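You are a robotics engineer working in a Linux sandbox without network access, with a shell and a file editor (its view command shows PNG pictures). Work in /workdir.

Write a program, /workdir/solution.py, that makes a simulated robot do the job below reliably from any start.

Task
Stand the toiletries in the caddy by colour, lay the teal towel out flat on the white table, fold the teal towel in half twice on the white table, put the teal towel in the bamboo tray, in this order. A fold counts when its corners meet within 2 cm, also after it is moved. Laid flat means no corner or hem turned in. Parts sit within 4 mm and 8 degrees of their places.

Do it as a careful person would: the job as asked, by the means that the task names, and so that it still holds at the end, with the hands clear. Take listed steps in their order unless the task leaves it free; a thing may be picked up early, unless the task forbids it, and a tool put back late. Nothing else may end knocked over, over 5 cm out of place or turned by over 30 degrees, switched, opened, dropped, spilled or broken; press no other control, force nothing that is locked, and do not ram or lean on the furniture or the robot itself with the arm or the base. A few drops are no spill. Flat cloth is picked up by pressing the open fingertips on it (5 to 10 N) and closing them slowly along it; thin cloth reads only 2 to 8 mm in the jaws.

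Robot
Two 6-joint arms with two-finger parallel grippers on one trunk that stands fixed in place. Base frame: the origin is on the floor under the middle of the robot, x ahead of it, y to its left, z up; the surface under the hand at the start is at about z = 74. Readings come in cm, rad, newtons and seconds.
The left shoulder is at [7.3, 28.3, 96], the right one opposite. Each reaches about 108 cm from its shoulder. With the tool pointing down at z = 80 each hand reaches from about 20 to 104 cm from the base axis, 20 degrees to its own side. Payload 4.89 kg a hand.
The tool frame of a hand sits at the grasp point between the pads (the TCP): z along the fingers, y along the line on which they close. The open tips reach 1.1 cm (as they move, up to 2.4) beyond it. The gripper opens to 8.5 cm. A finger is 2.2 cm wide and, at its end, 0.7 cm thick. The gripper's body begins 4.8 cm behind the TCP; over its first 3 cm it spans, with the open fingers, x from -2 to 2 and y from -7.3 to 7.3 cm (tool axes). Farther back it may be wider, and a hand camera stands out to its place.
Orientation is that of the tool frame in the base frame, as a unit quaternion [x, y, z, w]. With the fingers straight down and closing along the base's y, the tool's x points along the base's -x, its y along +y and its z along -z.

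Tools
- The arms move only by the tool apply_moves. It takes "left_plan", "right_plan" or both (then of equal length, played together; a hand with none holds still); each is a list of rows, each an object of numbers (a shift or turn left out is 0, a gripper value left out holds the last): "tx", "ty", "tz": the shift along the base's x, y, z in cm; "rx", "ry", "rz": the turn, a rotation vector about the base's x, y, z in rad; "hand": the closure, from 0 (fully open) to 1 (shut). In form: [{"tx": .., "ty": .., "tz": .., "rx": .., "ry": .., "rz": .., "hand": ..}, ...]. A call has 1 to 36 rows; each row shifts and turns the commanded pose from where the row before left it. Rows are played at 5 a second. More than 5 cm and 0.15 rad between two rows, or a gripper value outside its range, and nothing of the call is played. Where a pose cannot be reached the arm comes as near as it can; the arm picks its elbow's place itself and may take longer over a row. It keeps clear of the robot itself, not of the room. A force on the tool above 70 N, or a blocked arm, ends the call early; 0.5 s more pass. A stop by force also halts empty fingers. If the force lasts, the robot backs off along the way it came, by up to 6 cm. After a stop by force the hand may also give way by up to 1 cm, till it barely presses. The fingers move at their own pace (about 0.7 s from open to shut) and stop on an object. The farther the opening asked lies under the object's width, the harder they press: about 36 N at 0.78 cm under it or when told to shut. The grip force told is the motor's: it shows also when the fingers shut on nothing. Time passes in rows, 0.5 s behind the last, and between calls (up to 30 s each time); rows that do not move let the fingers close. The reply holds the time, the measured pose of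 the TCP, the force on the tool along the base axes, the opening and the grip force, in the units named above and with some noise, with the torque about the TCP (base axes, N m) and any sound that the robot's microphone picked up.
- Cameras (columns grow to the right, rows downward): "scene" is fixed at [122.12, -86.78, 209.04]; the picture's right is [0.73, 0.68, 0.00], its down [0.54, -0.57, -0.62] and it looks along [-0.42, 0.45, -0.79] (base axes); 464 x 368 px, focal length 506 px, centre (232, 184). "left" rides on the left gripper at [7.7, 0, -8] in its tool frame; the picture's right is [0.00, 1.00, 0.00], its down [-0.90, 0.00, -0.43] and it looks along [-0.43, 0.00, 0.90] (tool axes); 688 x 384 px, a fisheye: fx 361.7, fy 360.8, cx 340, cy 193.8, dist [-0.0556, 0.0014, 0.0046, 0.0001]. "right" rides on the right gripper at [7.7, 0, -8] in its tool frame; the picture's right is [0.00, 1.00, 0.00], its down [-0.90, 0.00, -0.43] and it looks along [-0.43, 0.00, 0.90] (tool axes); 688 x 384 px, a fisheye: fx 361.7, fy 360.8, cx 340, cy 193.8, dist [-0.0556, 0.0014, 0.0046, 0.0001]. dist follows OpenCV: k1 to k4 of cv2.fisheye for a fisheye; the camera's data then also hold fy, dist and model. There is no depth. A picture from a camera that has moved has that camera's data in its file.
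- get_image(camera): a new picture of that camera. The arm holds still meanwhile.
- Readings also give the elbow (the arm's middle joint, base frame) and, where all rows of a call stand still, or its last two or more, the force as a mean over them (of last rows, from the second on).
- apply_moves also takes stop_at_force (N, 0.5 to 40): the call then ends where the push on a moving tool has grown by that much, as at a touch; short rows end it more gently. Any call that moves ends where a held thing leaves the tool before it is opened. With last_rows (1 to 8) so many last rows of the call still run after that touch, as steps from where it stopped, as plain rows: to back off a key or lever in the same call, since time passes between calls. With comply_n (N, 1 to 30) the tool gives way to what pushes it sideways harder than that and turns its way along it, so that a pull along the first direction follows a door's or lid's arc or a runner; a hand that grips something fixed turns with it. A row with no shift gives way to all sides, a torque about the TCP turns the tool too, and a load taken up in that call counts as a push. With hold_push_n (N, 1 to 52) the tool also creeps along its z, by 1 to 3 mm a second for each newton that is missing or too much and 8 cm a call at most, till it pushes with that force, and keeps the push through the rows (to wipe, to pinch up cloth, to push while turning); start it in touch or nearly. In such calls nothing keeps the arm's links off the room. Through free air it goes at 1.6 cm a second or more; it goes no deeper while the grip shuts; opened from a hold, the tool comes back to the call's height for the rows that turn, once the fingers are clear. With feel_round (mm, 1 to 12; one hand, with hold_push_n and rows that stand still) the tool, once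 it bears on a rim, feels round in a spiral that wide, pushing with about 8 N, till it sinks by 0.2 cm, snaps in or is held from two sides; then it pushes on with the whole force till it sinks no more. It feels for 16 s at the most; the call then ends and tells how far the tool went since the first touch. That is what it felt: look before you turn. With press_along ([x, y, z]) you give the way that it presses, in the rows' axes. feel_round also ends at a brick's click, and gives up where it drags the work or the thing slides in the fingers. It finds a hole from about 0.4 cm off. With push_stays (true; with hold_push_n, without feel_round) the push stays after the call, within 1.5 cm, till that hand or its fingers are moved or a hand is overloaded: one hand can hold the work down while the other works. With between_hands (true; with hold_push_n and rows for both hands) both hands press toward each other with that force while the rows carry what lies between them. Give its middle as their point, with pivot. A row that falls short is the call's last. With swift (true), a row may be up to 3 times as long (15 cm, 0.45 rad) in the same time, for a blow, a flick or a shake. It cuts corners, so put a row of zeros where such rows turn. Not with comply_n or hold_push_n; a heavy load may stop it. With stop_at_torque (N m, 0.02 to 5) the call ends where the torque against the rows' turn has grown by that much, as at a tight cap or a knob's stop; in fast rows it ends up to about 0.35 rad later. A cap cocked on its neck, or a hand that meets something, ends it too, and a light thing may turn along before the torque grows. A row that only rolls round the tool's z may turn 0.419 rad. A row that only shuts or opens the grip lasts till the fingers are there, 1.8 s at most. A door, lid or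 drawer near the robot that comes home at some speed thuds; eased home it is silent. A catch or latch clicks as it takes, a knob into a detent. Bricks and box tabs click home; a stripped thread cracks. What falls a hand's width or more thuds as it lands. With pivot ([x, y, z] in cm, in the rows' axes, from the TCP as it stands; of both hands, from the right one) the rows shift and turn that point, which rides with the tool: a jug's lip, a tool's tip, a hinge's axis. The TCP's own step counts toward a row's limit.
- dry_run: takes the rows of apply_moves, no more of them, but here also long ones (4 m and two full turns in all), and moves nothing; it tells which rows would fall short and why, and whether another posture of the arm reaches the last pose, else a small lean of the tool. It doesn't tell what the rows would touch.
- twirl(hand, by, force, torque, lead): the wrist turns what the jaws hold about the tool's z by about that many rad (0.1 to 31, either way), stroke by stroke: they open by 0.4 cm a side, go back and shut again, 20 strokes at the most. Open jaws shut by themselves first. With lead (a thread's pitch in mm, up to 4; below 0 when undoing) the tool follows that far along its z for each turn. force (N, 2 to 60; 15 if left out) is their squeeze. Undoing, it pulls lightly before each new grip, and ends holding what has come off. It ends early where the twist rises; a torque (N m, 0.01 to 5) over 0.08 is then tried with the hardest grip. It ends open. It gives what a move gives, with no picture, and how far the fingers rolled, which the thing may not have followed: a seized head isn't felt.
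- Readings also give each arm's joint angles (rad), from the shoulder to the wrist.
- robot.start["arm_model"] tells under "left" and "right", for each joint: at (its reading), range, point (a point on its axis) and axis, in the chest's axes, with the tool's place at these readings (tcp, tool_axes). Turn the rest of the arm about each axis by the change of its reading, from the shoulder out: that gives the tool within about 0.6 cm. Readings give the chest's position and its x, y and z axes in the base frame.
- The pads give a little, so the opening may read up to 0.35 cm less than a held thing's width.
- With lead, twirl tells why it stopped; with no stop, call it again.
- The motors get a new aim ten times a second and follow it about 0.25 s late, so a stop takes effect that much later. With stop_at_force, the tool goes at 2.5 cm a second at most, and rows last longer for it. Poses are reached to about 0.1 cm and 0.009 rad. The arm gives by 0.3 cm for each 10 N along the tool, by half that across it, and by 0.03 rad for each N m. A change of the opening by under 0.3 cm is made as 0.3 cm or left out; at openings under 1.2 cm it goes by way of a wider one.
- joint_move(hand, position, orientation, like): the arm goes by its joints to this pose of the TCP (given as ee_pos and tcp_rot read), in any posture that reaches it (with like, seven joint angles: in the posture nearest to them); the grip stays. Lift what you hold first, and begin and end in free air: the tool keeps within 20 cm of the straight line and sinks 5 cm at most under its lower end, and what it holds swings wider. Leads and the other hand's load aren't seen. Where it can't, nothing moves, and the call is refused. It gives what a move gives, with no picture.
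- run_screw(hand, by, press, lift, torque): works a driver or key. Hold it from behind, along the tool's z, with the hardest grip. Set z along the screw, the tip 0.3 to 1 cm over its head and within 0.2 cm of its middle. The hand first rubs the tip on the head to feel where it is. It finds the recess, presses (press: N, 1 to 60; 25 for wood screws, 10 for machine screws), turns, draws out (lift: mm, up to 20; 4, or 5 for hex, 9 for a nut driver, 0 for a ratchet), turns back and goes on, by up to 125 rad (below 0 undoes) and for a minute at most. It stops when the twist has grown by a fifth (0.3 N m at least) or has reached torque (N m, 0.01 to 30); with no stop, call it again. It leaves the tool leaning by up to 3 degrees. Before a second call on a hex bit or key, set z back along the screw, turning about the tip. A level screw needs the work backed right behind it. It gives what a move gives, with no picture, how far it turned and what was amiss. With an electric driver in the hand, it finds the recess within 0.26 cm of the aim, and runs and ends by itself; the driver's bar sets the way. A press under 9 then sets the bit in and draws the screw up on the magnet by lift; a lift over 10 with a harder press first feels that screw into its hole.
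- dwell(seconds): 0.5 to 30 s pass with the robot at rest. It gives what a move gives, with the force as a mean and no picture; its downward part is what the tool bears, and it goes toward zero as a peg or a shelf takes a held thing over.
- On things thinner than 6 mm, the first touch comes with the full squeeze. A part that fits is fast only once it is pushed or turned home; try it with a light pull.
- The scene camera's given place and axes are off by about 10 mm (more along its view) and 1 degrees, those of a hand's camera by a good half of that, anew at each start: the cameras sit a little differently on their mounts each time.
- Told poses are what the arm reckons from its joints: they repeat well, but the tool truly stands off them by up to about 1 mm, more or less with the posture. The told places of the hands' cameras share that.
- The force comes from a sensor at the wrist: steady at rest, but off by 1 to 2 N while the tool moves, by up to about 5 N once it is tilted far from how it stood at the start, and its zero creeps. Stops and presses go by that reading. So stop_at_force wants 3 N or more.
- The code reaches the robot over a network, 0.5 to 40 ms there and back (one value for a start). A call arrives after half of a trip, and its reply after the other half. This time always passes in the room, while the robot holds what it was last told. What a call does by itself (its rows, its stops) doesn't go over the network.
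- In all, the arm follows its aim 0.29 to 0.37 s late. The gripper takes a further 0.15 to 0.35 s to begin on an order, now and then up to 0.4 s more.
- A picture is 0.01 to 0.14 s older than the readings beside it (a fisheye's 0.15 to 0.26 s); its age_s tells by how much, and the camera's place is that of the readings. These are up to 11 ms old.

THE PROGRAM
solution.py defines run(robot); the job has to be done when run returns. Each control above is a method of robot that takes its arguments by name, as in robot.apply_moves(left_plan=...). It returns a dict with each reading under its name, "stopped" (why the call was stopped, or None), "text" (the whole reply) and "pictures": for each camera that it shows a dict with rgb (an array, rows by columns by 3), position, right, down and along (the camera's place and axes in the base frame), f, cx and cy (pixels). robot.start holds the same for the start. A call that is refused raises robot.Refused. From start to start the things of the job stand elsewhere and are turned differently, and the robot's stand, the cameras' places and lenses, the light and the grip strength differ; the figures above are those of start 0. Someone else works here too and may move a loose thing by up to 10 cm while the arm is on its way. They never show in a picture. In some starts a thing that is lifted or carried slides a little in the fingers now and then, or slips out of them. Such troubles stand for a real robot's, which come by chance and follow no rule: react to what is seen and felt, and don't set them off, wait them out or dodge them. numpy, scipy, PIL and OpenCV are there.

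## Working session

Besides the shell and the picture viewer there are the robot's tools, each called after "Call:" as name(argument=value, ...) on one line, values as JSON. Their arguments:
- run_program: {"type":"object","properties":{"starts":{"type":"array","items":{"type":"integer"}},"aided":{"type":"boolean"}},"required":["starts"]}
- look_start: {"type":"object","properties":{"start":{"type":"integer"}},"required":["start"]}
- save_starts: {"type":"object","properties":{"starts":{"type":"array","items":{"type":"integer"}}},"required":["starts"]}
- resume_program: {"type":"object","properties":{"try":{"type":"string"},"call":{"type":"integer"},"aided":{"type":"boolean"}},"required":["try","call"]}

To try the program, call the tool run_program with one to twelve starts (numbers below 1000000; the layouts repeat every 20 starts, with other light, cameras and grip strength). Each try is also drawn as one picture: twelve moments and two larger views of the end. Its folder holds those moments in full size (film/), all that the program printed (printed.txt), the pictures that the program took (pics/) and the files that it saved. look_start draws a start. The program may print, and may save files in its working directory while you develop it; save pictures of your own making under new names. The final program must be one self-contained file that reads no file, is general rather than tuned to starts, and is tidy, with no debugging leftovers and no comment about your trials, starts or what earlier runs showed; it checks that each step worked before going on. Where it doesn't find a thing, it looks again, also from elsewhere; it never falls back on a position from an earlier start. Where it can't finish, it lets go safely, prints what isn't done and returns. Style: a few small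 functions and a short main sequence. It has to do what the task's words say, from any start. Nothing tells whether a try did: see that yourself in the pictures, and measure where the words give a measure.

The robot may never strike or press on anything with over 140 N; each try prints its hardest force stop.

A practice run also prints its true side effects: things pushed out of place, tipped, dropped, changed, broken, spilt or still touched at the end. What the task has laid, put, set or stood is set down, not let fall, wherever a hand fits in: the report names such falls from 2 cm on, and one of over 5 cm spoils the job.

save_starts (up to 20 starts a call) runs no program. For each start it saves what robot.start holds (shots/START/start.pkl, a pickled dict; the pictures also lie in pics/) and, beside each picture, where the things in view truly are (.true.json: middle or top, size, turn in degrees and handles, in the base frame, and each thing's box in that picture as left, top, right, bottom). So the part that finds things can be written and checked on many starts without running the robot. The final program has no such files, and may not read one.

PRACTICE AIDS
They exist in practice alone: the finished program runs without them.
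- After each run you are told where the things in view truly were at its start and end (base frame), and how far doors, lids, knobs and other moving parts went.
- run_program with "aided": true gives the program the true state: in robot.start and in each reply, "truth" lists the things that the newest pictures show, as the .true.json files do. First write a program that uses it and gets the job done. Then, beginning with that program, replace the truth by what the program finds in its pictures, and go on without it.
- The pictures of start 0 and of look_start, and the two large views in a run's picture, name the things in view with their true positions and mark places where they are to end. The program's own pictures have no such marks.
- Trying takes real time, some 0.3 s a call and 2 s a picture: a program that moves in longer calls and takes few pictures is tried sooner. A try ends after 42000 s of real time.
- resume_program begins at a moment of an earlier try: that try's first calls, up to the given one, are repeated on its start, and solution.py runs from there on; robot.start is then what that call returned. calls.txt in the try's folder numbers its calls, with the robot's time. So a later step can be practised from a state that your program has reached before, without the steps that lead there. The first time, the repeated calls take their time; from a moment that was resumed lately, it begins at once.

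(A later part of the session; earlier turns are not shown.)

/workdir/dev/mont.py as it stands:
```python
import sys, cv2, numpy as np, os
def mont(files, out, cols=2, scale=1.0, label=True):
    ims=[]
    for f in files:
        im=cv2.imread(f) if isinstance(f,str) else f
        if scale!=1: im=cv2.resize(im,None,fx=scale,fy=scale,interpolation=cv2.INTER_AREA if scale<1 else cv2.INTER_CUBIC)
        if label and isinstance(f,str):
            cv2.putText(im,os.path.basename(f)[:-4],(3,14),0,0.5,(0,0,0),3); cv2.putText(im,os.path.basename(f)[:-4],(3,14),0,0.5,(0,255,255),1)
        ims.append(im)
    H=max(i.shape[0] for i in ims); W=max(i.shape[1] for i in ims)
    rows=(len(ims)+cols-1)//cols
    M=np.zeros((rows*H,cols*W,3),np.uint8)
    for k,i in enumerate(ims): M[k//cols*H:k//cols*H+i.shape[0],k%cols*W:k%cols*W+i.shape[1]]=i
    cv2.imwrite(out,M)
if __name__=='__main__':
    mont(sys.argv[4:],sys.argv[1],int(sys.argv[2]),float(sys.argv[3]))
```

```bash
cd /workdir; cat dev/main_x4.py dev/dbg.py dev/near.py dev/build.sh
```

```text
def which():
    c = _S['T']['caddy']['centre']
    return int(np.argmin([norm(np.subtract(c[:2], p)) for p in _CADDIES]))
_U = [None]
def rel():
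    t = _S['T']['teal towel']; C = towel_truth(); D = np.sort([norm(a - b) for a, b in itertools.combinations(C, 2)])
    return f"meet {D[0]:.1f} {D[1]:.1f} max {D[-1]:.1f}", np.c_[turned(C[:, :2] - C[0, :2], -(_U[0] or 0)), C[:, 2] - 74].round(1).tolist(), t['lies_open'], t['top_z']
def DEBUG(arms, tag, hands):
    if _U[0] is not None:
        other = [h for h in BOTH if h not in hands]
        arms.look(hands[0], 0.5); arms.robot.get_image(camera='scene'); log(tag, *rel())
def tlog(tag, cloth):
    r = cloth.rectangle()
    log(tag, *rel(), round(cloth.area), None if r is None else sides(r))
def box(cloth):
    r = cloth.rectangle()
    if r is None: r = cv2.boxPoints(cv2.minAreaRect(cloth.outline.astype(np.float32))).astype(float)
    return r
def frame_of(corners, length):
    k = min(range(2), key=lambda k: abs(sides(corners)[[k, k + 2]].mean() - length))
    a, b, c, d = np.roll(corners, -k, 0)
    return (a + d) / 2, (b + c) / 2, (a + b) / 2, (c + d) / 2
def fold_b(arms, cloth, length, two, opening, force):
    p, q, m, n = frame_of(box(cloth), length); e = unit(heading(n - m)); u = unit(heading(q - p))
    points = [m + 1.8 * e, n - 1.8 * e] if two else [(m + n) / 2]
    hang = norm(q - p) / 2 - opening / 2 + 0.5; z = LOW + hang + 2
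    options = free_stretches(arms.room, hang + 3, norm(n - m)); options[:, 3] = np.minimum(options[:, 3], 3); options[:, 4] -= 0.1 * norm(options[:, :2] - (m + n) / 2)
    plan = plan_lay(arms, points, heading(u) + np.pi / 2, opening, (options, heading(u), np.pi, hang, (z, z, LOW + 0.5)))
    if not plan: return None
    w = list(plan[1].values())[0]; _U[0] = heading(w[5] - w[3])
    return lay(arms, cloth, *plan, opening, force, None) and unit(_U[0])
def fold_a(arms, cloth, length, two, inset, opening, force):
    plans = []; corners = box(cloth); reach = inset + opening / 2 + 0.3
    for k in range(4):
        a, b, c, d = np.roll(corners, -k, 0)
        if abs(norm(c - b) - length) > 4: continue
        u, e = unit(heading(c + d - a - b)), unit(heading(b - a))
        ends = [(a + 1.8 * e, d + 1.8 * e), (b - 1.8 * e, c - 1.8 * e)] if two else [((a + b) / 2, (c + d) / 2)]
        grips = []
        for p, q in ends:
            p, q = p + inset * u, q - reach * u
            s = np.array([0, 0.03, 0.25, 0.45, 0.55, 0.75, 0.9, 1])
            z = LOW + (0.4 + 0.6 * (inset > 2)) * s + 0.9 * np.minimum(s, 1 - s) * norm(q - p) + 1.5 * (s > 0) * (s < 0.4)
            grips.append(variants(lifted(p + s[:, None] * (q - p), z), heading(e)))
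        plans += [(sum(abs(w[0, 4]) for w in ways.values()), ways, u) for ways in assign(arms, grips, opening)[:1]]
    if not plans: return None
    _, ways, u = min(plans, key=lambda p: p[0]); hands = list(ways); _U[0] = heading(-u)
    if not pinch(arms, cloth, {h: ways[h][0] for h in hands}, opening, force): return False
    arms.move({h: ways[h][2:5] for h in hands}, step=2.5); DEBUG(arms, '   mid', hands)
    arms.move({h: ways[h][5:] for h in hands}, step=1.5); DEBUG(arms, '   down', hands)
    arms.grip(hands, np.linspace(1.2, opening + 0.6, 6))
    arms.move({h: [arms.pose[h] + np.r_[a * u * (inset > 2), up, 0, 0] for a, up in ((0.5, 1), (opening + 2, 2), (opening + 2, 9))] for h in hands}, step=1.5)
    return -u
def carry(arms, cloth, closed, style, tray, opening, force):
    room = arms.room; p, q, m, n = frame_of(box(cloth), 20.5); u = unit(heading(q - p)); c = (p + q) / 2; length, breadth = norm(q - p), norm(n - m)
    if style == 'edge':
        if abs(closed @ u) < 0.7: u, length, breadth = unit(heading(n - m)), breadth, length
        u = u * np.sign(closed @ u); inset = opening / 2 - 0.3; hang = length - inset - opening / 2 + 0.5; z = LOW + hang + 3.5
        options = np.array([[*(room.tray[:2] - (length / 2 + 1) * unit(a)), a, 2, 0] for a in room.tray[2] + np.array([0, np.pi]) + np.pi / 2 * (length < breadth)]) if tray else free_stretches(room, hang + 3, breadth)
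        options[:, 3] = np.minimum(options[:, 3], 3)
        plan = plan_lay(arms, [c + (length / 2 - inset) * u], heading(u) + np.pi / 2, opening, (options, heading(u), 2 * np.pi, hang, (z, z, LOW + 0.7 + 0.5 * tray)), [RIGHT])
        if not plan: return None
        w = plan[1][RIGHT]; _U[0] = heading(w[5] - w[3])
        return lay(arms, cloth, *plan, opening, force, None) and unit(_U[0])
    goal, turn = (room.tray[:2], wrap(room.tray[2] - heading(u), np.pi)) if tray else (c + 0.3 * ([56, -5] - c), 0)
    for way in variants([[*c, LOW], [*c, LOW + 12], [*goal, LOW + 12], [*goal, LOW + 1]], heading(u))[::5]:
        way[2:, 3] += turn
        if way_gaps(arms, RIGHT, way[None], opening)[0] > 0.3: break
    else: return None
    _U[0] = heading(closed)
    if not pinch(arms, cloth, {RIGHT: way[0]}, opening, force): return False
    arms.move({RIGHT: way[1:2]}, step=1.5); DEBUG(arms, '   hangs', [RIGHT]); _U[0] += turn
    arms.move({RIGHT: way[2:3]}, step=2.5); arms.robot.dwell(seconds=1)
    arms.move({RIGHT: way[3:]}, step=0.5, stop_at_force=4); DEBUG(arms, '   down', [RIGHT])
    release(arms, [RIGHT], min(opening, 7.9), (0, 0))
    return unit(_U[0])
L, S = TOWEL[1], TOWEL[0]
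VARIANTS = [
 (('b', S, 1, 4.6, 7), ('b', L, 0, 5, 7)), (('b', S, 1, 4.6, 7), ('b', L, 0, 7, 7)), (('b', S, 1, 3.4, 7), ('b', L, 0, 7.8, 10)), (('b', S, 1, 4.6, 7), ('b', L, 0, 6, 12)),
 (('a', S, 1, 1.5, 4.6, 7), ('b', L, 0, 7, 10)), (('a', S, 1, 1.5, 4.6, 7), ('a', L, 0, 3.4, 5.4, 8)), (('b', L, 1, 4.6, 7), ('b', S, 1, 5, 7)), (('b', L, 1, 4.6, 7), ('b', S, 1, 7, 10)),
 (('a', L, 1, 1.5, 4.6, 7), ('a', S, 1, 3.4, 5.4, 8)), (('b', S, 1, 4.6, 7), ('a', L, 0, 4.4, 7.4, 10)), (('a', S, 1, 1.5, 4.6, 7), ('b', L, 0, 6, 7)), (('b', L, 1, 4.6, 7), ('b', S, 0, 7, 10))]
def cycle(arms, k):
    let_go_at = np.zeros((0, 2)); _U[0] = None
    for tries in range(8):
        cloth = see_towel(arms); tlog('SEEN', cloth); r = cloth.rectangle()
        if r is not None and (np.sort(sides(r)) > np.repeat(TOWEL, 2) - 1.0 - 0.8 * (tries > 3)).all(): break
        let_go_at = spread(arms, cloth, let_go_at, tries)
    else: return
    for f, (kind, *args) in enumerate(VARIANTS[k]):
        for _ in range(3):
            u = (fold_a if kind == 'a' else fold_b)(arms, cloth, *args)
            cloth = see_towel(arms); tlog(f'FOLD{f + 1} {kind} {args} {u is not False and u is not None}', cloth)
            if u is not False: break
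        if u is None or u is False: return
    for tray, style in enumerate(('centre', 'edge')[::1 - 2 * (k % 2)]):
        args = [(7.8, 10), (6, 10), (7, 14)][k % 3]
        for _ in range(2):
            v = carry(arms, cloth, u, style, tray, *args)
            cloth = see_towel(arms); tlog(f'CARRY {style} {tray} {args} {v is not False and v is not None}', cloth)
            if v is not False: break
        u = u if v is None or v is False else v
def run(robot):
    arms = Arms(robot, Room()); room = arms.room
    survey(arms); n = which()
    try: stand_toiletries(arms)
    except Trouble as e: log('TROUBLE', e)
    room.posts.pop("towel", None)
    for k in (n % 12, (n + 5) % 12):
        try: cycle(arms, k)
        except Trouble as e: log('TROUBLE', e); release(arms, BOTH)


# ---- dev only
import time as _time, traceback as _tb
np.set_printoptions(precision=2, suppress=True, linewidth=220)
_NAMES = {'teal': 'shampoo miniature', 'orange': 'shower gel miniature', 'purple': 'lotion miniature', 'yellow': 'after-sun miniature', 'pink': 'wrapped soap'}
_S = {'T': {}, 't': 0, 'n': 0, 't0': _time.time(), 'pic': 0}
class _Spy:
    def __init__(s, r):
        s._r = r; s.start = r.start; s.Refused = r.Refused; s._note(r.start)
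    def _note(s, rep):
        if isinstance(rep, dict):
            _S['t'] = rep.get('time', _S['t'])
            for t in rep.get('truth') or []: _S['T'].setdefault(t['name'], {}).update(t)
    def __getattr__(s, k):
        f = getattr(s._r, k)
        def g(*a, **kw):
            rep = f(*a, **kw); _S['n'] += 1; s._note(rep)
            if k == 'apply_moves' and rep.get('stopped') and 'stop_at_force' not in kw: log('!! stopped', rep['stopped'])
            return rep
        return g
def log(*a):
    with open('log.txt', 'a') as f: print(f"{_S['n']}/{_S['t']:.0f}", *[(np.round(x, 2) if isinstance(x, float) else [int(v) for v in x] if isinstance(x, list) and x and isinstance(x[0], np.integer) else x) for x in a], file=f)
def caddy_error(c):
    t = _S['T'].get('caddy')
    return t and np.r_[c[:2] - t['centre'][:2], np.degrees(wrap(c[2] - np.radians(t['yaw'])))]
def item_error(it):
    t = _S['T'].get(_NAMES[it.name])
    return t and (str(np.round(it.middle() - t['centre'], 2)) + (f" tilt{t['tilt']}" if t['tilt'] else ''))
def truth_offset(name):
    t, c = _S['T'].get(_NAMES[name]), _S['T'].get('caddy')
    return t and c and (np.r_[turned(np.subtract(t['centre'][:2], c['centre'][:2]), -np.radians(c['yaw'])) - [PLACES[name], 0], t['foot_top_z'][0] - 74], t['tilt'], (t['yaw'] - c['yaw']) % 180 if name == 'pink' else '')
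def towel_truth():
    t = _S['T'].get('teal towel')
    return t and np.array(t['own_corners'])
_run = run
def run(robot):
    try: _run(_Spy(robot))
    except Exception: log(_tb.format_exc()); print('EXC', _tb.format_exc()[-300:])
    log('wall', round(_time.time() - _S['t0']))
import sys,re,glob,os; sys.path.insert(0,'/workdir/dev')
import numpy as np, cv2
from mont import mont
def lines(run,s,pat): return [(int(l.split('/')[0]),l.strip()) for l in open(f'/workdir/runs/{run}_start{s}/log.txt') if re.match(r'\d+/\d+ ',l) and re.search(pat,l)]
def pic(run,s,call,cam=''):
    d=f'/workdir/runs/{run}_start{s}'; calls=[int(l.split()[0]) for l in open(d+'/calls.txt') if 'get_image' in l]
    fs=sorted((p for p in glob.glob(d+'/pics/*.png') if not os.path.basename(p).startswith('000')),key=lambda p:int(os.path.basename(p).split('_')[0]))
    assert len(fs)==len(calls),(len(fs),len(calls))
    return [f for f,c in zip(fs,calls) if c<=call and re.search(cam,os.path.basename(f))][-1]
def crop(f,half=70,out=300,gain=1.5):
    im=cv2.imread(f); h=cv2.cvtColor(im,cv2.COLOR_BGR2HSV); m=((abs(h[...,0].astype(int)-91)<12)&(h[...,1]>90)&(h[...,2]>35)).astype(np.uint8)
    n,lab,st,c=cv2.connectedComponentsWithStats(m); k=1+st[1:,4].argmax() if n>1 else 0
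    x,y,w,hh=st[k,:4]; half=max(half,int(max(w,hh)*0.6)); c=(x+w/2,y+hh/2)
    o=cv2.resize(cv2.getRectSubPix(im,(2*half,2*half),c),(out,out),interpolation=cv2.INTER_CUBIC); o=np.clip(o*gain,0,255).astype(np.uint8)
    cv2.putText(o,f.split('/')[-3][4:]+' '+os.path.basename(f)[:-4],(3,12),0,0.42,(0,0,255),1); return o
#!/bin/sh
# usage: build.sh [extra files]  -> solution.py ; also dev/lib.py (sources only)
cd /workdir; cat src/*.py > dev/lib.py; cat src/*.py "$@" > solution.py
```

```bash
cd /workdir; cat src/e_items.py
```

```text
# ---------------------------------------------------------------- getting to know the room

ASIDE = {LEFT: [48, 34, 114, 0, 0], RIGHT: [48, -42, 114, 0, 0]}
GRIP_HEIGHT = 4.2    # the fingertips, above a toiletry's foot
SQUEEZE = -0.6       # the least reckoned clearance with which the fingers still feel their way down


def survey(arms):
    """Find the table and what is on it, and learn how the hand cameras truly sit."""
    room = arms.room
    views = [View(arms.robot.start["pictures"][hand]) for hand in BOTH]
    for x, y, pitch in ((46, 23, 0.6), (58, 24, 0.3), (50, 16, 0.0), (42, 20, 0.3)):
        arms.move({hand: [[x, y * SIDE[hand], 108, 0, pitch]] for hand in BOTH})
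        views += [arms.look(hand) for hand in BOTH]
        find_table(room, views)
        find_vase(room, views)
        room.tray, room.caddy = find_tray(room, views), find_caddy(room, views[::2])
        if len(views) > 4 and room.tray is not None and room.caddy is not None:
            break
    else:
        raise Trouble("the tray or the caddy is not to be seen")
    calibrate(arms, RIGHT, ((45, 1.2, 0, 0), (30, 1.6, 0, 6), (32, 0, 0.44, -5), (35, -1.6, 0.7, 0)))
    arms.travel({RIGHT: ASIDE[RIGHT]})
    views = views[::2] + calibrate(arms, LEFT, ((38, 0, 0.44, 0), (25, 2.0, 0.44, 7), (25, 0, 0.2, -7),
                                                (25, -0.8, 0, 7), (25, -2.0, 0.44, -7)))
    for view in views:
        view.remount(arms.mount[LEFT])
    for name in SIZES:
        remember(room, name, max((find_item(room, view, name) for view in views), key=lambda found: found[1])[0])
    cells = grid(room.low, room.high, 2.0)
    room.posts["towel"] = lifted(lifted(cells[evidence(views, "teal", lifted(cells, TABLE_Z + 1)) > 0], 1), TABLE_Z - 2)


def calibrate(arms, hand, stands):
    """Look at the caddy from these distances, yaws, pitches and offsets, and fit the camera's mount."""
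    room = arms.room
    if hand == RIGHT:
        arms.travel({LEFT: [66, 28, 112, 0, 0]})
    for _ in range(3):
        views = [arms.inspect(hand, on_caddy(room.caddy, [0, 0]) + aside * lifted(unit(yaw + np.pi / 2), 0),
                              distance, yaw, pitch) for distance, yaw, pitch, aside in stands]
        frame = find_caddy(room, views[-2:])
        frame, mount, counts = fit_caddy(views, room.caddy if frame is None else frame, np.zeros(6), (20, 10, 4, 2))
        log("cal", hand, mount[:3], np.degrees(mount[3:]), counts, caddy_error(frame))  #D
        if max(counts) > 90:
            set_caddy(room, frame)
        if sorted(counts)[1] > 90:
            arms.mount[hand] = mount
            return views
    raise Trouble(f"the {hand} camera does not get a good look at the caddy")


def set_caddy(room, frame):
    room.caddy = frame
    room.posts["caddy"] = box_posts(frame, CADDY_SIZE, CADDY_TOP, 1.8)
    for name, item in room.items.items():
        if item.seated:
            remember(room, name, seat(room, name))


def remember(room, name, item):
    room.items.pop(name, None) if item is None else room.items.update({name: item})
    room.posts[name] = np.zeros((0, 4)) if item is None else item.posts()


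def seat(room, name):
    """The toiletry as it stands in its own place in the caddy."""
    item = Item(name, on_caddy(room.caddy, [PLACES[name], 0], CADDY_FLOOR),
                Rotation.from_euler("z", room.caddy[2]).as_matrix())
    item.seated = True
    return item


def track_caddy(arms, view):
    """Correct the caddy's place by this view, or look for it anew. Returns whether it was where expected."""
    room = arms.room
    frame, _, (count,) = fit_caddy([view], room.caddy, reaches=(6, 3, 2))
    log("   caddy", count, caddy_error(frame))  #D
    if count >= 40:
        set_caddy(room, frame)
        return True
    for yaw in (0, 1.2, -1.2):
        view = arms.inspect(LEFT, on_caddy(room.caddy, [0, 0]), 40, yaw, 0.2, floor=CRUISE_Z + 3)
        frame = find_caddy(room, [view])
        if frame is not None:
            frame, _, (count,) = fit_caddy([view], frame)
            if count >= 50:
                there = norm(frame - room.caddy) < 0.5
                set_caddy(room, frame)
                return there
    raise Trouble("the caddy is not to be seen")


def locate(arms, name):
    """Find a toiletry on the table and fix its place from two sides: where it was last seen, else anywhere."""
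    room = arms.room
    spots = [[x, y] for y in (0.8, 0.55, 0.25) for x in (0.25, 0.7)] * TABLE_SIZE + room.low
    stands = [(lifted(spot, TABLE_Z), 42, 0) for spot in spots]
    if name in room.items:
        stands = [(room.items[name].middle(), distance, yaw) for distance, yaw in ((23, 0.7), (38, -0.5))] + stands
    for point, distance, yaw in stands:
        views = [arms.inspect(LEFT, point, distance, yaw, -0.1)]
        item = find_item(room, views[0], name)[0]
        for turn in (-1.5, 1.5, -0.7):
            if item is None:
                break
            views.append(arms.inspect(LEFT, item.middle(), 22, yaw + turn, -0.1))
            again = find_item(room, views[-1], name)[0]
            for guess in (again, item) if again else (item,):
                both, score = fit_item(views[-2:], guess, (6, 4, 2))
                log("   both", round(score, 2), both.stands(), item_error(both))  #D
                if score > 0.42 and (both.stands() or again and not (item.stands() or again.stands())):
                    remember(room, name, both)
                    return both
            item = again or item
    raise Trouble(f"the {name} toiletry is not to be seen")


# ---------------------------------------------------------------- standing the toiletries in the caddy

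def way_down(arms, item, poses, widths):
    """For each pose that grips this item, the clearance on the way down to it with these openings."""
    but = (item.name, "caddy") if item.seated else (item.name,)
    return np.array([min(arms.room.clearance(LEFT, [raised(pose, up) for up in (0, 3, 7, 13)], width, but).min(), 1.6)
                     for pose, width in zip(poses, np.broadcast_to(widths, len(poses)))])


def upright_grips(item, pitch):
    """Poses that grip a standing item at this pitch, and the width that each holds."""
    step = np.pi / 2 if item.name == SOAP else np.pi / 12
    yaws = np.arange(-np.pi, np.pi, step) + heading(item.axes[:, 0]) % step * (item.name == SOAP)
    across = np.abs(np.sin(yaws - heading(item.axes[:, 0]))) > 0.7
    return (np.array([[*item.at([0, 0, GRIP_HEIGHT]), yaw, pitch] for yaw in yaws]),
            np.where(across, item.size[0], item.size[1]))


def plan_grip(arms, item, pitches=(0, 0.2, 0.4, -0.2, 0.6, -0.4)):
    """The best way to take a standing item and put it in its place: clearance, both poses and the width held."""
    best, goal = None, seat(arms.room, item.name)
    for pitch in pitches:
        (takes, widths), (puts, put_widths) = upright_grips(item, pitch), upright_grips(goal, pitch)
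        take_gaps, put_gaps = way_down(arms, item, takes, widths + 2.2), way_down(arms, goal, puts, put_widths + 1.0)
        gaps = np.minimum.outer(take_gaps, put_gaps) - 9 * np.not_equal.outer(widths, put_widths)
        turns = np.abs(np.subtract.outer(takes[:, 3], puts[:, 3])) + np.abs(takes[:, 3:4]) + np.abs(puts[:, 3])
        scores = gaps + 0.2 * np.add.outer(take_gaps, put_gaps) - 0.8 * abs(pitch) - 0.04 * turns - 0.1 * put_widths
        i, j = np.unravel_index(scores.argmax(), scores.shape)
        if best is None or scores[i, j] > best[0]:
            best = scores[i, j], gaps[i, j], takes[i], puts[j], widths[i]
    return best[1:]


def holds(arms, width):
    return abs(arms.width(LEFT) - width + 0.1) < 0.45


def let_go(arms, width):
    """Open a little, so that the item can right itself between the fingers, and rise."""
    arms.grip([LEFT], [width + 0.3] * 3 + [width + 1.0])
    arms.move({LEFT: [at_height(arms.pose[LEFT], max(CRUISE_Z, arms.pose[LEFT][2]))]}, step=2.0)


def take(arms, item, pose, width):
    """Grip the item, if a last look finds it still in its place. Returns whether it is held."""
    opening = min(width + 2.2, OPEN)
    arms.travel({LEFT: raised(pose, 9)}, width=opening)
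    seen, score = fit_item([arms.look(LEFT)], item, (8, 4, 2))
    log("   over", round(score, 2), item_error(seen))  #D
    if score < 0.12 or norm(seen.middle() - item.middle()) > 0.7:
        return False
    if not arms.move({LEFT: [pose]}, step=1.5, stop_at_force=5):
        arms.grip([LEFT], np.linspace(width + 1.4, width - 0.8, 6))
        log("   grip", arms.width(LEFT), width)  #D
        if holds(arms, width):
            return True
    let_go(arms, opening - 1.0)
    return False


def set_down(arms, pose, width):
    """Set the held item on the table by this pose, or else where the hand is, feeling for the table."""
    if holds(arms, width):
        with contextlib.suppress(Trouble):
            arms.travel({LEFT: raised(pose, 3)}, step=2.5)
    if holds(arms, width):
        arms.move({LEFT: [at_height(arms.pose[LEFT], min(pose[2], arms.pose[LEFT][2]) - 1)]}, step=0.2, stop_at_force=4)
    let_go(arms, width)


def rim_contact(arms):
    """Press the held item lightly on what stops it, and tell from the torque where on its foot that is."""
    loads = []
    for by in (-0.13, 0.55):
        arms.move({LEFT: [raised(arms.pose[LEFT], by)]})
        arms.reply = arms.robot.dwell(seconds=0.5)
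        loads.append(np.r_[arms.force(LEFT), arms.reply["left_ft_torque"]])
    force, torque = np.split(loads[0] - loads[1], 2)
    foot = TIP * tool_axes(arms.pose[LEFT])[:, 2] - GRIP_HEIGHT * UP
    log("      load", force, torque)  #D
    return np.cross(UP, 100 * torque - np.cross(foot, force))[:2] / max(force[2], 1) * (force[2] > 1)


def ease_in(arms, name, pose, width):
    """Lower the item into its hole; where it meets the rim, lift it and shift away from there."""
    rim = pose[2] + CADDY_TOP - CADDY_FLOOR
    pose, last = raised(pose, -0.5), np.zeros(2)
    for _ in range(14):
        arms.move({LEFT: [at_height(pose, arms.pose[LEFT][2])]})
        arms.move({LEFT: [pose]}, step=0.15, stop_at_force=4)
        log("   down", round(arms.pose[LEFT][2] - rim, 2), truth_offset(name))  #D
        if not holds(arms, width):
            return False
        if arms.pose[LEFT][2] < rim - 1.0:
            arms.grip([LEFT], [width - 0.8] * 3, hold_push_n=4, press_along=[0, 0, -1])
            return True
        contact = turned(rim_contact(arms), -arms.room.caddy[2]) / SIZES[name][:2]
        away = -contact / (norm(contact) + 1e-6)
        log("      away", away, contact)  #D
        pose[:2] += turned(away * (0.17 if away @ last > 0.7 else 0.1), arms.room.caddy[2])
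        last = away
    arms.move({LEFT: [at_height(arms.pose[LEFT], CRUISE_Z)]}, step=2.0)
    return False


def square_up(arms, soap, width):
    """Close once on the two faces of the soap that are not this far apart: that sets it true to the hand."""
    poses, widths = map(np.concatenate, zip(*(upright_grips(soap, pitch) for pitch in (0, 0.3, -0.3))))
    gaps = way_down(arms, soap, poses, widths + 2.2) - 9 * (widths == width)
    k = np.argmax(gaps - np.abs(poses[:, 3:]) @ [0.04, 0.8])
    if gaps[k] > 0.3 and take(arms, soap, poses[k], widths[k]):
        let_go(arms, widths[k])


def line_up(arms, name, put, width):
    """Bring the held item down to just over its hole, looking at the caddy twice. Returns the pose that seats it."""
    room, yaw = arms.room, put[3] - arms.room.caddy[2]
    arms.travel({LEFT: at_height(put, CRUISE_Z)}, step=2.2)
    for above in (5.0, 1.3):
        if not (holds(arms, width) and track_caddy(arms, arms.look(LEFT))):
            raise Trouble("the toiletry has slipped or the caddy has moved")
        put = np.r_[seat(room, name).at([0, 0, GRIP_HEIGHT]), put[3] + wrap(room.caddy[2] + yaw - put[3]), put[4]]
        arms.move({LEFT: [at_height(put, arms.pose[LEFT][2])]}, step=2.2)
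        arms.move({LEFT: [at_height(put, CADDY_TOP + GRIP_HEIGHT + above)]}, step=1.0, stop_at_force=5)
    return put


def stow(arms, item):
    """Take a standing item to its place in the caddy, or else put it back. Returns whether it went home."""
    gap, pose, put, width = plan_grip(arms, item)
    log(item.name, item_error(item), "gap", round(gap, 2), pose, put, width)  #D
    if gap < SQUEEZE:
        raise Trouble(f"there is no room to take the {item.name} toiletry")
    if item.name == SOAP:
        square_up(arms, item, width)
    if not take(arms, item, pose, width):
        return False
    with contextlib.suppress(Trouble):
        if ease_in(arms, item.name, line_up(arms, item.name, put, width), width):
            let_go(arms, width)
            return True
    set_down(arms, pose, width)
    return False


def plan_righting(arms, item, width, lean, sense):
    """Clearance and poses to take a lying item by a grip that leans toward its top and to set it on a free spot.

    From a good lean it is swung upright; else it is laid there so that it can be taken that way next.
    """
    room, point, upright = arms.room, item.at([0, 0, GRIP_HEIGHT - 0.8]), lean > 0.3
    pose = np.r_[point[:2], max(TABLE_Z + 0.5 + 0.8 * abs(lean), point[2] - 0.6),
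                 heading(sense * item.axes[:, 2]), sense * lean]
    spots = grid([35, -10], [80, 40], 5).reshape(-1, 2)
    z, pitch = (TABLE_Z + GRIP_HEIGHT - 0.8, sense * (lean - np.pi / 2)) if upright else pose[[2, 4]]
    puts = np.array([[*xy, z, yaw, pitch] for xy in spots[np.argsort(-room.free_gap(spots))[:16]]
                     for yaw in np.arange(-3, 3.1, 0.5)])
    then = raised(puts, 7) if upright else lifted(puts[:, :4], sense * 0.8) + [0, 0, 0.7, 0, 0]
    gaps = np.min([room.clearance(LEFT, poses, width + 1, [item.name]) for poses in (puts, raised(puts, 14), then)], 0)
    k = np.argmax(np.minimum(gaps, 3) + 0.3 * np.minimum(room.free_gap(puts[:, :2]), 10)
                  - 0.05 * norm(puts[:, :2] - [55, 15]) - 0.1 * abs(puts[:, 3] - pose[3]))
    return min(way_down(arms, item, [pose], width + 2.2)[0], gaps[k]), upright, pose, puts[k]


def stand_up(arms, item):
    """Set a lying item on its foot, or at least move it to where that can be done."""
    width = item.size[1 if abs(item.axes[2, 0]) > 0.7 else 0]
    plans = [plan_righting(arms, item, width, lean, sense) for lean in (0.8, 0.6, 0.4, 0, -0.3, -0.6) for sense in (1, -1)]
    gap, upright, pose, put = max(plans, key=lambda plan: min(plan[0], 1.2) + 0.8 * plan[1])
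    log(item.name, "lies", item_error(item), "gap", round(gap, 2), pose, put)  #D
    if gap < SQUEEZE:
        raise Trouble(f"there is no room to take the {item.name} toiletry")
    if take(arms, item, pose, width):
        set_down(arms, put, width)
        remember(arms.room, item.name, Item(item.name, lifted(put[:2], TABLE_Z), np.eye(3)))


def is_seated(arms, name):
    """Whether the item's colour shows where it would stand in the caddy, from one side or the other."""
    for turn in (np.pi / 2, -np.pi / 2, np.pi / 2):
        view = arms.inspect(LEFT, seat(arms.room, name).middle(), 24, wrap(arms.room.caddy[2] + turn), 0.0)
        if track_caddy(arms, view):
            item = seat(arms.room, name)
            body = item.at(lifted(np.zeros((1, 9, 2)), np.linspace(3.0, 0.7 * item.size[2], 9)))
            seen = fit_item([view], item, (4, 2))[0]
            log("   seated", evidence([view], name, body)[0].round(1), seen.foot - item.foot, truth_offset(name))  #D
            if (evidence([view], name, body) > 0.3).sum() >= 3 and norm(seen.foot - item.foot) < 0.6:
                return True
    return False


def stand_toiletries(arms):
    """Put each toiletry in its place, those that are easy to get at first, and try again where it fails."""
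    room, tries = arms.room, dict.fromkeys(SIZES, 0)

    def ease(name):
        item = room.items.get(name)
        return (min(plan_grip(arms, item)[0], 1.0) if item and item.stands() else 0) - 0.3 * tries[name]

    while left := [name for name in SIZES if name not in room.items or not room.items[name].seated]:
        name = max(left, key=ease)
        tries[name] += 1
        if tries[name] > 12:
            raise Trouble(f"the {name} toiletry would not go into the caddy")
        try:
            item = locate(arms, name)
            if not item.stands():
                stand_up(arms, item)
            elif stow(arms, item):
                remember(room, name, seat(room, name))
        except Trouble as trouble:
            log("TROUBLE", trouble)  #D
            tries[name] += 3
            if is_seated(arms, name):
                remember(room, name, seat(room, name))
        if name in room.items and room.items[name].seated and not is_seated(arms, name):
            remember(room, name, None)
    room.posts.pop("towel", None)
```

```bash
cd /workdir; cat src/c_view.py src/d_find.py
```

```text
# ---------------------------------------------------------------- pictures

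COLOURS = {  # hue in degrees, its spread, and the saturation at a thing's outline
    "teal": (181, 22, 0.25), "orange": (19, 6.5, 0.42), "purple": (276, 24, 0.24), "yellow": (46, 8.5, 0.36),
    "pink": (340, 20, 0.20), "wood": (29.3, 5, 0.40), "bamboo": (36, 8, 0.20), "blue": (222, 12, 0.5),
}


def ramp(value, middle, width):
    return np.clip((value - middle) / width + 0.5, 0, 1)


class View:
    """A picture, with its colours balanced on the white table and its camera's mount corrected."""

    def __init__(self, picture, mount=None):
        self.picture = picture
        rgb = cv2.GaussianBlur(picture["rgb"].astype(np.float32), (0, 0), 0.7)
        some = rgb[::4, ::4].reshape(-1, 3)
        grey = some[(np.ptp(some, axis=1) < 0.25 * some.max(1)) & (some.max(1) > 60)]
        white = np.median(grey[grey.sum(1) >= np.median(grey.sum(1))], 0) if len(grey) > 200 else np.float32(150)
        self.rgb = rgb / white
        self.hue, self.saturation, self.value = cv2.split(cv2.cvtColor(self.rgb, cv2.COLOR_RGB2HSV))
        self.clear = self.past_fingers() if "dist" in picture else np.ones_like(self.value)
        self.remount(np.zeros(6) if mount is None else mount)

    def past_fingers(self):
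        """1 where the picture shows the room, 0 on the hand's own fingers and the lens's dark rim."""
        dark = (self.value < 0.24) & (self.saturation * self.value < 0.07)
        dark[:215, 45:-45] = False
        dark = cv2.morphologyEx(dark.astype(np.uint8), cv2.MORPH_OPEN, np.ones((3, 3)))
        labels = cv2.connectedComponents(dark)[1]
        own = np.isin(labels, labels[[0, -1]]) & (dark > 0)
        grey = (self.saturation < 0.2) & (self.value < 0.62)
        own |= grey & (cv2.morphologyEx(own.astype(np.uint8), cv2.MORPH_CLOSE, np.ones((1, 25))) > 0)
        return 1 - cv2.dilate(own.astype(np.float32), np.ones((5, 5)))

    def remount(self, mount):
        """Shift and turn the camera from its told place by mount, given in its own axes."""
        u, _, v = np.linalg.svd([self.picture[name] for name in ("right", "down", "along")])
        self.position = self.picture["position"] + mount[:3] @ u @ v
        self.axes = Rotation.from_rotvec(mount[3:]).as_matrix() @ u @ v

    def bend(self, angle):
        k, a2 = self.picture["dist"], angle * angle
        return 1 + a2 * (k[0] + a2 * (k[1] + a2 * (k[2] + a2 * k[3])))

    def project(self, points):
        p, c = self.picture, (np.asarray(points, float) - self.position) @ self.axes.T
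        if "dist" in p:
            aside = np.hypot(c[..., 0], c[..., 1]) + 1e-9
            angle = np.minimum(np.arctan2(aside, c[..., 2]), 1.5)
            scale = angle * self.bend(angle) / aside
        else:
            scale = 1 / np.maximum(c[..., 2], 1)
        return c[..., :2] * scale[..., None] * [p["f"], p.get("fy", p["f"])] + [p["cx"], p["cy"]]

    def on_plane(self, pixels, z):
        """Where the rays of these pixels meet the level plane at height z."""
        p = self.picture
        c = (np.asarray(pixels, float) - [p["cx"], p["cy"]]) / [p["f"], p.get("fy", p["f"])]
        if "dist" in p:
            angle = aside = norm(c) + 1e-9
            for _ in range(6):
                angle = aside / self.bend(angle)
            rays = lifted(c * (np.sin(angle) / aside)[..., None], np.cos(angle)) @ self.axes
        else:
            rays = lifted(c, 1) @ self.axes
        return self.position + rays * ((z - self.position[2]) / np.minimum(rays[..., 2], -1e-3))[..., None]

    def colour(self, name):
        """How surely each pixel has this colour, from 0 to 1."""
        hue, spread, saturation = COLOURS[name]
        return (ramp(-np.abs(wrap(self.hue - hue, 360)), -spread, spread / 2) * ramp(self.value, 0.09, 0.06)
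                * ramp(self.saturation, saturation, saturation))

    def tint(self, name):
        """How much of this colour each pixel holds; unlike colour(), it blends evenly across an edge."""
        return self.saturation * self.value * np.cos(np.radians(self.hue - COLOURS[name][0]))

    def sample(self, image, points):
        """The image's values at a two-dimensional array of points of the room; 0 outside the picture."""
        return pick(image, self.project(points))


def pick(image, pixels):
    pixels = pixels.astype(np.float32)
    return cv2.remap(image.astype(np.float32), pixels[..., 0], pixels[..., 1], cv2.INTER_LINEAR)


def evidence(views, name, points):
    """From -1 to 1 for each point: whether the views that see it find this colour there."""
    votes = sum(view.sample((2 * view.colour(name) - 1) * view.clear, points) for view in views)
    return votes / np.maximum(sum(view.sample(view.clear, points) for view in views), 1)


def match_edges(view, name, pixels, outward, reach):
    """Where, within reach of these pixels, this colour ends toward outward; and for which that is clear."""
    offsets = np.arange(-reach - 2, reach + 2.1, 0.5)
    lines = pixels[:, None] + offsets[:, None] * outward[:, None]
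    inside = np.max([pick(view.colour(name), lines - back * outward[:, None]) for back in (3, 6)], 0) > 0.5
    fall = -ndimage.gaussian_filter1d(pick(view.tint(name), lines), 2, axis=1, order=1)
    rows, peak = np.arange(len(pixels)), (fall * inside)[:, 4:-4].argmax(1) + 4
    a, b, c = (fall[rows, peak + k] for k in (-1, 0, 1))
    found = pixels + outward * (offsets[peak] + 0.25 * (a - c) / np.minimum(a - 2 * b + c, -1e-6))[:, None]
    free = pick(view.clear, found[:, None] + np.array([-3.0, 3.0])[:, None] * outward[:, None]).min(1) > 0.99
    return found, (b > 0.005) & (b >= np.maximum(a, c)) & inside[rows, peak] & free


def fit(misses, start, first, spread, scale, rounds=5):
    """Least squares on misses in pixels that discounts those beyond scale and keeps within about spread of first."""
    x = np.array(start, float)
    for _ in range(rounds):
        miss = misses(x)
        slopes = np.stack([misses(x + 0.01 * step) - miss for step in np.diag(spread)], 1) / 0.01
        weighted = slopes.T / (1 + (miss / scale) ** 2) / 4
        x -= spread * np.linalg.solve(weighted @ slopes + np.eye(len(x)), weighted @ miss + (x - first) / spread)
    return x


def on_table(room, xy, margin=0.0):
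    return ((xy[..., :2] > room.low + margin) & (xy[..., :2] < room.high - margin)).all(-1)


def in_box(xy, frame, size):
    """Which points lie in the rectangle of this size whose middle and direction are frame."""
    return (np.abs(turned(xy[..., :2] - frame[:2], -frame[2])) < np.asarray(size)[:2] / 2).all(-1)


def box_posts(frame, size, top, radius):
    """Posts that fill a box on the table."""
    along, across = (np.linspace(radius - s / 2, s / 2 - radius, int(s / radius)) for s in size[:2])
    xy = frame[:2] + turned(list(itertools.product(along, across)), frame[2])
    return lifted(lifted(xy, radius * 1.15), top)


def find_shape(room, views, name, z, pattern, angles, cell=0.4, reach=20):
    """Middle and direction at which a coloured shape, given as pattern(xy) from -1 to 1, fits best."""
    points = grid(room.low - reach, room.high + reach, cell)
    seen = evidence(views, name, lifted(points, z)) * on_table(room, points, -1)
    local, best = grid([-reach] * 2, [reach + cell / 2] * 2, cell), (0, np.zeros(3))
    for angle in angles:
        shape = pattern(turned(local, -angle)).astype(np.float32)
        scores = cv2.matchTemplate(seen.astype(np.float32), shape, cv2.TM_CCORR) / np.abs(shape).sum()
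        index = np.unravel_index(scores.argmax(), scores.shape)
        if scores[index] > best[0]:
            best = scores[index], np.r_[room.low + cell * np.array(index), angle]
    return best


# ---------------------------------------------------------------- the table and the tray

TABLE_SIZE = np.array([68.0, 118.0])
TRAY_SIZE, TRAY_FLOOR, TRAY_RIM = (29.0, 22.0), TABLE_Z + 0.5, TABLE_Z + 2.4


def find_table(room, views, cell=0.5):
    """Set the table's place from the four straight edges where white ends."""
    low, (depth, length) = np.array([10.0, -90.0]), (TABLE_SIZE / cell).astype(int)
    points = lifted(grid(low, [125, 90], cell), TABLE_Z)
    steps = counts = 0
    for view in views:
        seen = cv2.erode(view.sample(view.clear, points), np.ones((7, 7))) > 0.99
        white = ndimage.gaussian_filter(view.sample(view.rgb.min(2), points), 1)
        steps, counts = steps + np.clip(np.gradient(white), -0.03, 0.03) * seen, counts + seen
    ahead, aside = (ndimage.gaussian_filter(step / np.maximum(counts, 1), 1.5) for step in steps)
    ahead, aside = (ahead[:-depth] - ahead[depth:]).cumsum(1), (aside[:, :-length] - aside[:, length:]).cumsum(0)
    scores = ahead[:, length:] - ahead[:, :-length] + aside[depth:] - aside[:-depth]
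    room.low = low + cell * np.array(np.unravel_index(scores.argmax(), scores.shape))
    room.high = room.low + TABLE_SIZE


def find_tray(room, views):
    """The tray's middle and direction, or None."""
    def pattern(xy):
        inside, near = (in_box(xy, np.zeros(3), np.add(TRAY_SIZE, by)) for by in (0, 5))
        return 2.0 * inside - near - 0.8 * in_box(xy, np.zeros(3), np.subtract(TRAY_SIZE, 6))

    score, frame = find_shape(room, views, "bamboo", TRAY_RIM, pattern, np.radians(np.arange(-90, 90, 3)), reach=22)
    if score < 0.4:
        return None
    room.posts["tray"] = tray_posts(frame)
    return frame


def tray_posts(frame):
    """Thin posts along the tray's rim, and low ones that mark its floor as taken."""
    ends = np.array([[1, 1], [-1, 1], [-1, -1], [1, -1]]) * np.subtract(TRAY_SIZE, 0.8) / 2
    rim = frame[:2] + turned(np.linspace(ends, np.roll(ends, 1, 0), 18, endpoint=False).reshape(-1, 2), frame[2])
    return np.vstack([lifted(lifted(rim, 0.7), TRAY_RIM), box_posts(frame, TRAY_SIZE, TABLE_Z - 2, 3.0)])


def find_vase(room, views):
    points = grid(room.low, room.high, 0.5)
    blue = ndimage.gaussian_filter(evidence(views, "blue", lifted(points, TABLE_Z + 6)) + 1, 6) / 2
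    if blue.max() > 0.4:
        room.posts["vase"] = np.array([[*points[np.unravel_index(blue.argmax(), blue.shape)], 7.0, TABLE_Z + 15.5]])


# ---------------------------------------------------------------- finding the caddy

CADDY_SIZE, CADDY_TOP, CADDY_FLOOR = (25.6, 7.2), TABLE_Z + 3.6, TABLE_Z + 0.8
SOAP = "pink"
SIZES = {SOAP: (2.2, 4.8, 6.6), "yellow": (2.8, 2.8, 8.4), "purple": (3.0, 3.0, 8.8),
         "orange": (3.2, 3.2, 9.2), "teal": (3.6, 3.6, 10.0)}
PLACES = {SOAP: 10.0, "yellow": 5.0, "purple": 0.0, "orange": -5.0, "teal": -10.0}  # along the caddy
HOLES = [(PLACES[name], size[0] + 0.2) for name, size in SIZES.items() if name != SOAP]
SLOT = (2.4, 5.0)


def caddy_pattern(xy):
    holes = in_box(xy, np.array([PLACES[SOAP], 0, 0]), SLOT)
    for place, width in HOLES:
        holes |= norm(xy - [place, 0]) < width / 2
    return 2.0 * (in_box(xy, np.zeros(3), CADDY_SIZE) & ~holes) - in_box(xy, np.zeros(3), np.add(CADDY_SIZE, 2))


def caddy_edges():
    """Points on the edges of the caddy's top, in its own axes, and the directions that lead off the wood."""
    ring = unit(np.arange(24) * np.pi / 12)
    edges = [np.c_[[place, 0] + ring * width / 2, -ring] for place, width in HOLES]
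    for middle, size, sense in (((0, 0), CADDY_SIZE, 1), ((PLACES[SOAP], 0), SLOT, -1)):
        for normal in unit(np.arange(4) * np.pi / 2).round():
            length = np.abs(normal[::-1]) @ size
            along = np.linspace(0.4 - length / 2, length / 2 - 0.4, int(2 * length ** 0.8))[:, None] * normal[::-1]
            edges.append(np.c_[middle + normal * size / 2 + along, np.tile(sense * normal, (len(along), 1))])
    return np.split(np.vstack(edges), 2, axis=1)


def on_caddy(frame, xy, z=CADDY_TOP):
    return lifted(frame[:2] + turned(xy, frame[2]), z)


def match_caddy(view, frame, reach):
    """The caddy's edge points that the view shows, the pixels where they are, and the edges' normals there."""
    points, normals = caddy_edges()
    pixels, off, along = (view.project(on_caddy(frame, points + 0.01 * step))
                          for step in (0, normals, turned(normals, np.pi / 2)))
    outward = turned(along - pixels, np.pi / 2) / norm(along - pixels)[:, None]
    outward *= np.sign((outward * (off - pixels)).sum(1))[:, None]
    found, good = match_edges(view, "wood", pixels, outward, reach)
    return points[good], found[good], outward[good]


def fit_caddy(views, frame, mount=None, reaches=(10, 4, 2)):
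    """Fit the caddy's place, and the camera's mount if one is given, to the edges in the views.

    Returns the place, the mount, and for each view the number of edge points that fit.
    """
    def misses(x):
        if mount is not None:
            for view in views:
                view.remount(x[3:])
        return [((view.project(on_caddy(x[:3], points)) - found) * outward).sum(1)
                for view, (points, found, outward) in zip(views, matches)]

    x = first = np.r_[frame, [] if mount is None else mount]
    spread = np.array([3, 3, 0.3, 0.5, 0.5, 0.5, 0.01, 0.01, 0.01])[:len(x)]
    for reach in reaches:
        matches = [match_caddy(view, x[:3], reach) for view in views]
        x = fit(lambda x: np.concatenate(misses(x)), x, first, spread, reach / 4)
    return x[:3], x[3:], [(np.abs(m) < 1.5).sum() for m in misses(x)]


def find_caddy(room, views):
    """The caddy's middle and the direction of its slot, roughly, or None."""
    score, frame = find_shape(room, views, "wood", CADDY_TOP, caddy_pattern, np.radians(np.arange(0, 360, 4)), reach=16)
    return frame if score > 0.25 else None


# ---------------------------------------------------------------- finding the toiletries

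class Item:
    """A toiletry, named by its colour, with the middle of its foot and its own axes as columns."""

    seated = False

    def __init__(self, name, foot, axes):
        self.name, self.foot, self.axes, self.size = name, np.asarray(foot, float), axes, np.array(SIZES[name])

    def at(self, points):
        return self.foot + np.asarray(points) @ self.axes.T

    def middle(self):
        return self.at([0, 0, self.size[2] / 2])

    def stands(self):
        return self.axes[2, 2] > 0.9

    def corners(self):
        """Points that span its coloured part, in its own axes."""
        width, _, height = self.size
        if self.name == SOAP:
            return np.array(list(itertools.product((-0.5, 0.5), (-0.5, 0.5), (0, 1)))) * self.size
        rings = ((width / 2, 0), (width / 2, 0.68 * height), (1.0, 0.82 * height))
        return np.vstack([lifted(radius * unit(np.arange(32) * np.pi / 16), z) for radius, z in rings])

    def shifted(self, x):
        """The item moved over the table by x and y, and turned about its middle."""
        turn = Rotation.from_euler("z", x[2]).as_matrix()
        return Item(self.name, self.middle() + lifted(x[:2], 0) + turn @ (self.foot - self.middle()), turn @ self.axes)

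    def posts(self):
        long = max((0, 1), key=lambda k: self.size[k]) if self.stands() else 2
        radius, top = self.size[0] / 2, self.at(self.corners())[:, 2].max()
        reach = max(self.size[long] / 2 - radius, 0) * self.axes[:2, long]
        xy = self.middle()[:2] + np.outer((-1, 0, 1), reach)
        if self.stands():
            return lifted(lifted(xy, radius * (1.3 if self.name == SOAP else 1)), self.at([0, 0, self.size[2]])[2])
        return lifted(lifted(xy, self.size[1] * 0.6), top)


def outline(view, item):
    """Points on the item's outline in the view: in its own axes, their pixels, and the outward normals."""
    corners = item.corners()
    seen = (item.at(corners) - view.position) @ view.axes.T
    hull = cv2.convexHull(np.float32(seen[:, :2] / np.maximum(seen[:, 2:], 1)), returnPoints=False)[:, 0]
    ring = corners[np.r_[hull, hull[0]]]
    run = np.r_[0, norm(np.diff(view.project(item.at(ring)), axis=0)).cumsum()]
    points = np.stack([np.interp(np.linspace(0, run[-1], 90, endpoint=False), run, c) for c in ring.T], 1)
    pixels = view.project(item.at(points))
    outward = turned(np.roll(pixels, -1, 0) - np.roll(pixels, 1, 0), -np.pi / 2)
    return points, pixels, outward / (norm(outward)[:, None] + 1e-9)


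def fit_item(views, item, reaches=(14, 8, 4, 2)):
    """Fit a resting item to its outlines. Returns it and how well it explains the views, from 0 to 1."""
    def misses(x):
        return np.concatenate([((view.project(item.shifted(x).at(points)) - found) * outward).sum(1)
                               for view, points, found, outward in matches])

    x, spread = np.zeros(3), np.array([3, 3, 0.5 if item.name == SOAP or not item.stands() else 0.001])
    for reach in reaches:
        matches, spill = [], []
        for view in views:
            points, pixels, outward = outline(view, item.shifted(x))
            found, good = match_edges(view, item.name, pixels, outward, reach)
            matches.append((view, points[good], found[good], outward[good]))
            spill.append(pick(view.colour(item.name), (pixels + 4 * outward)[None]))
        x = fit(misses, x, 0, spread, reach / 3, 3)
    return item.shifted(x), (np.abs(misses(x)) < 1.6).sum() / np.size(spill) - np.mean(spill)


def resting_guesses(view, name, pixels):
    """The ways in which an item might stand or lie so as to show in these pixels."""
    width, depth, height = SIZES[name]
    xy = view.on_plane(pixels.mean(0), TABLE_Z + (0.5 if name == SOAP else 0.42) * height)[:2]
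    for yaw in np.arange(6 if name == SOAP else 1) * np.pi / 6:
        yield Item(name, [*xy, TABLE_Z], Rotation.from_euler("z", yaw).as_matrix())
    for roll, thick in ((0, width), (np.pi / 2, depth))[:2 if name == SOAP else 1]:
        flat = view.on_plane(pixels, TABLE_Z + thick / 2)
        long = np.linalg.eigh(np.cov(flat[:, :2].T))[1][:, 1]
        vivid = np.cov(flat[:, :2] @ long, view.saturation[tuple(pixels[:, ::-1].astype(int).T)])[0, 1]
        for sense in (np.sign(vivid),) if name == SOAP else (1, -1):  # the soap is pale toward its foot
            axes = Rotation.from_euler("zyz", [roll, np.pi / 2, heading(sense * long)]).as_matrix()
            yield Item(name, flat.mean(0) - (0.5 if name == SOAP else 0.38) * height * axes[:, 2], axes)


def find_item(room, view, name):
    """The toiletry of this colour on the table as the view shows it, or None, and how well it fits."""
    mask = (view.colour(name) * view.clear > 0.5).astype(np.uint8)
    mask = cv2.morphologyEx(cv2.morphologyEx(mask, cv2.MORPH_OPEN, np.ones((3, 3))), cv2.MORPH_CLOSE, np.ones((9, 9)))
    count, labels, stats, middles = cv2.connectedComponentsWithStats(mask)
    spots = view.on_plane(middles, TABLE_Z + 3)
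    areas = stats[:, 4] * (norm(spots - view.position) / view.picture["f"]) ** 2
    likely = on_table(room, spots, -1) & (areas > 3) & (areas < 70) & ~in_box(spots, room.caddy, CADDY_SIZE)
    best = None, 0.3
    for label in [k for k in np.argsort(-areas) if k and likely[k]][:3]:
        for guess in resting_guesses(view, name, np.argwhere(labels == label)[:, ::-1].astype(float)):
            item, score = fit_item([view], guess)
            score -= 0.0 if item.stands() else 0.08
            if score > best[1] and not in_box(item.middle(), room.caddy, np.add(CADDY_SIZE, 1)):
                best = item, score
    return best
```

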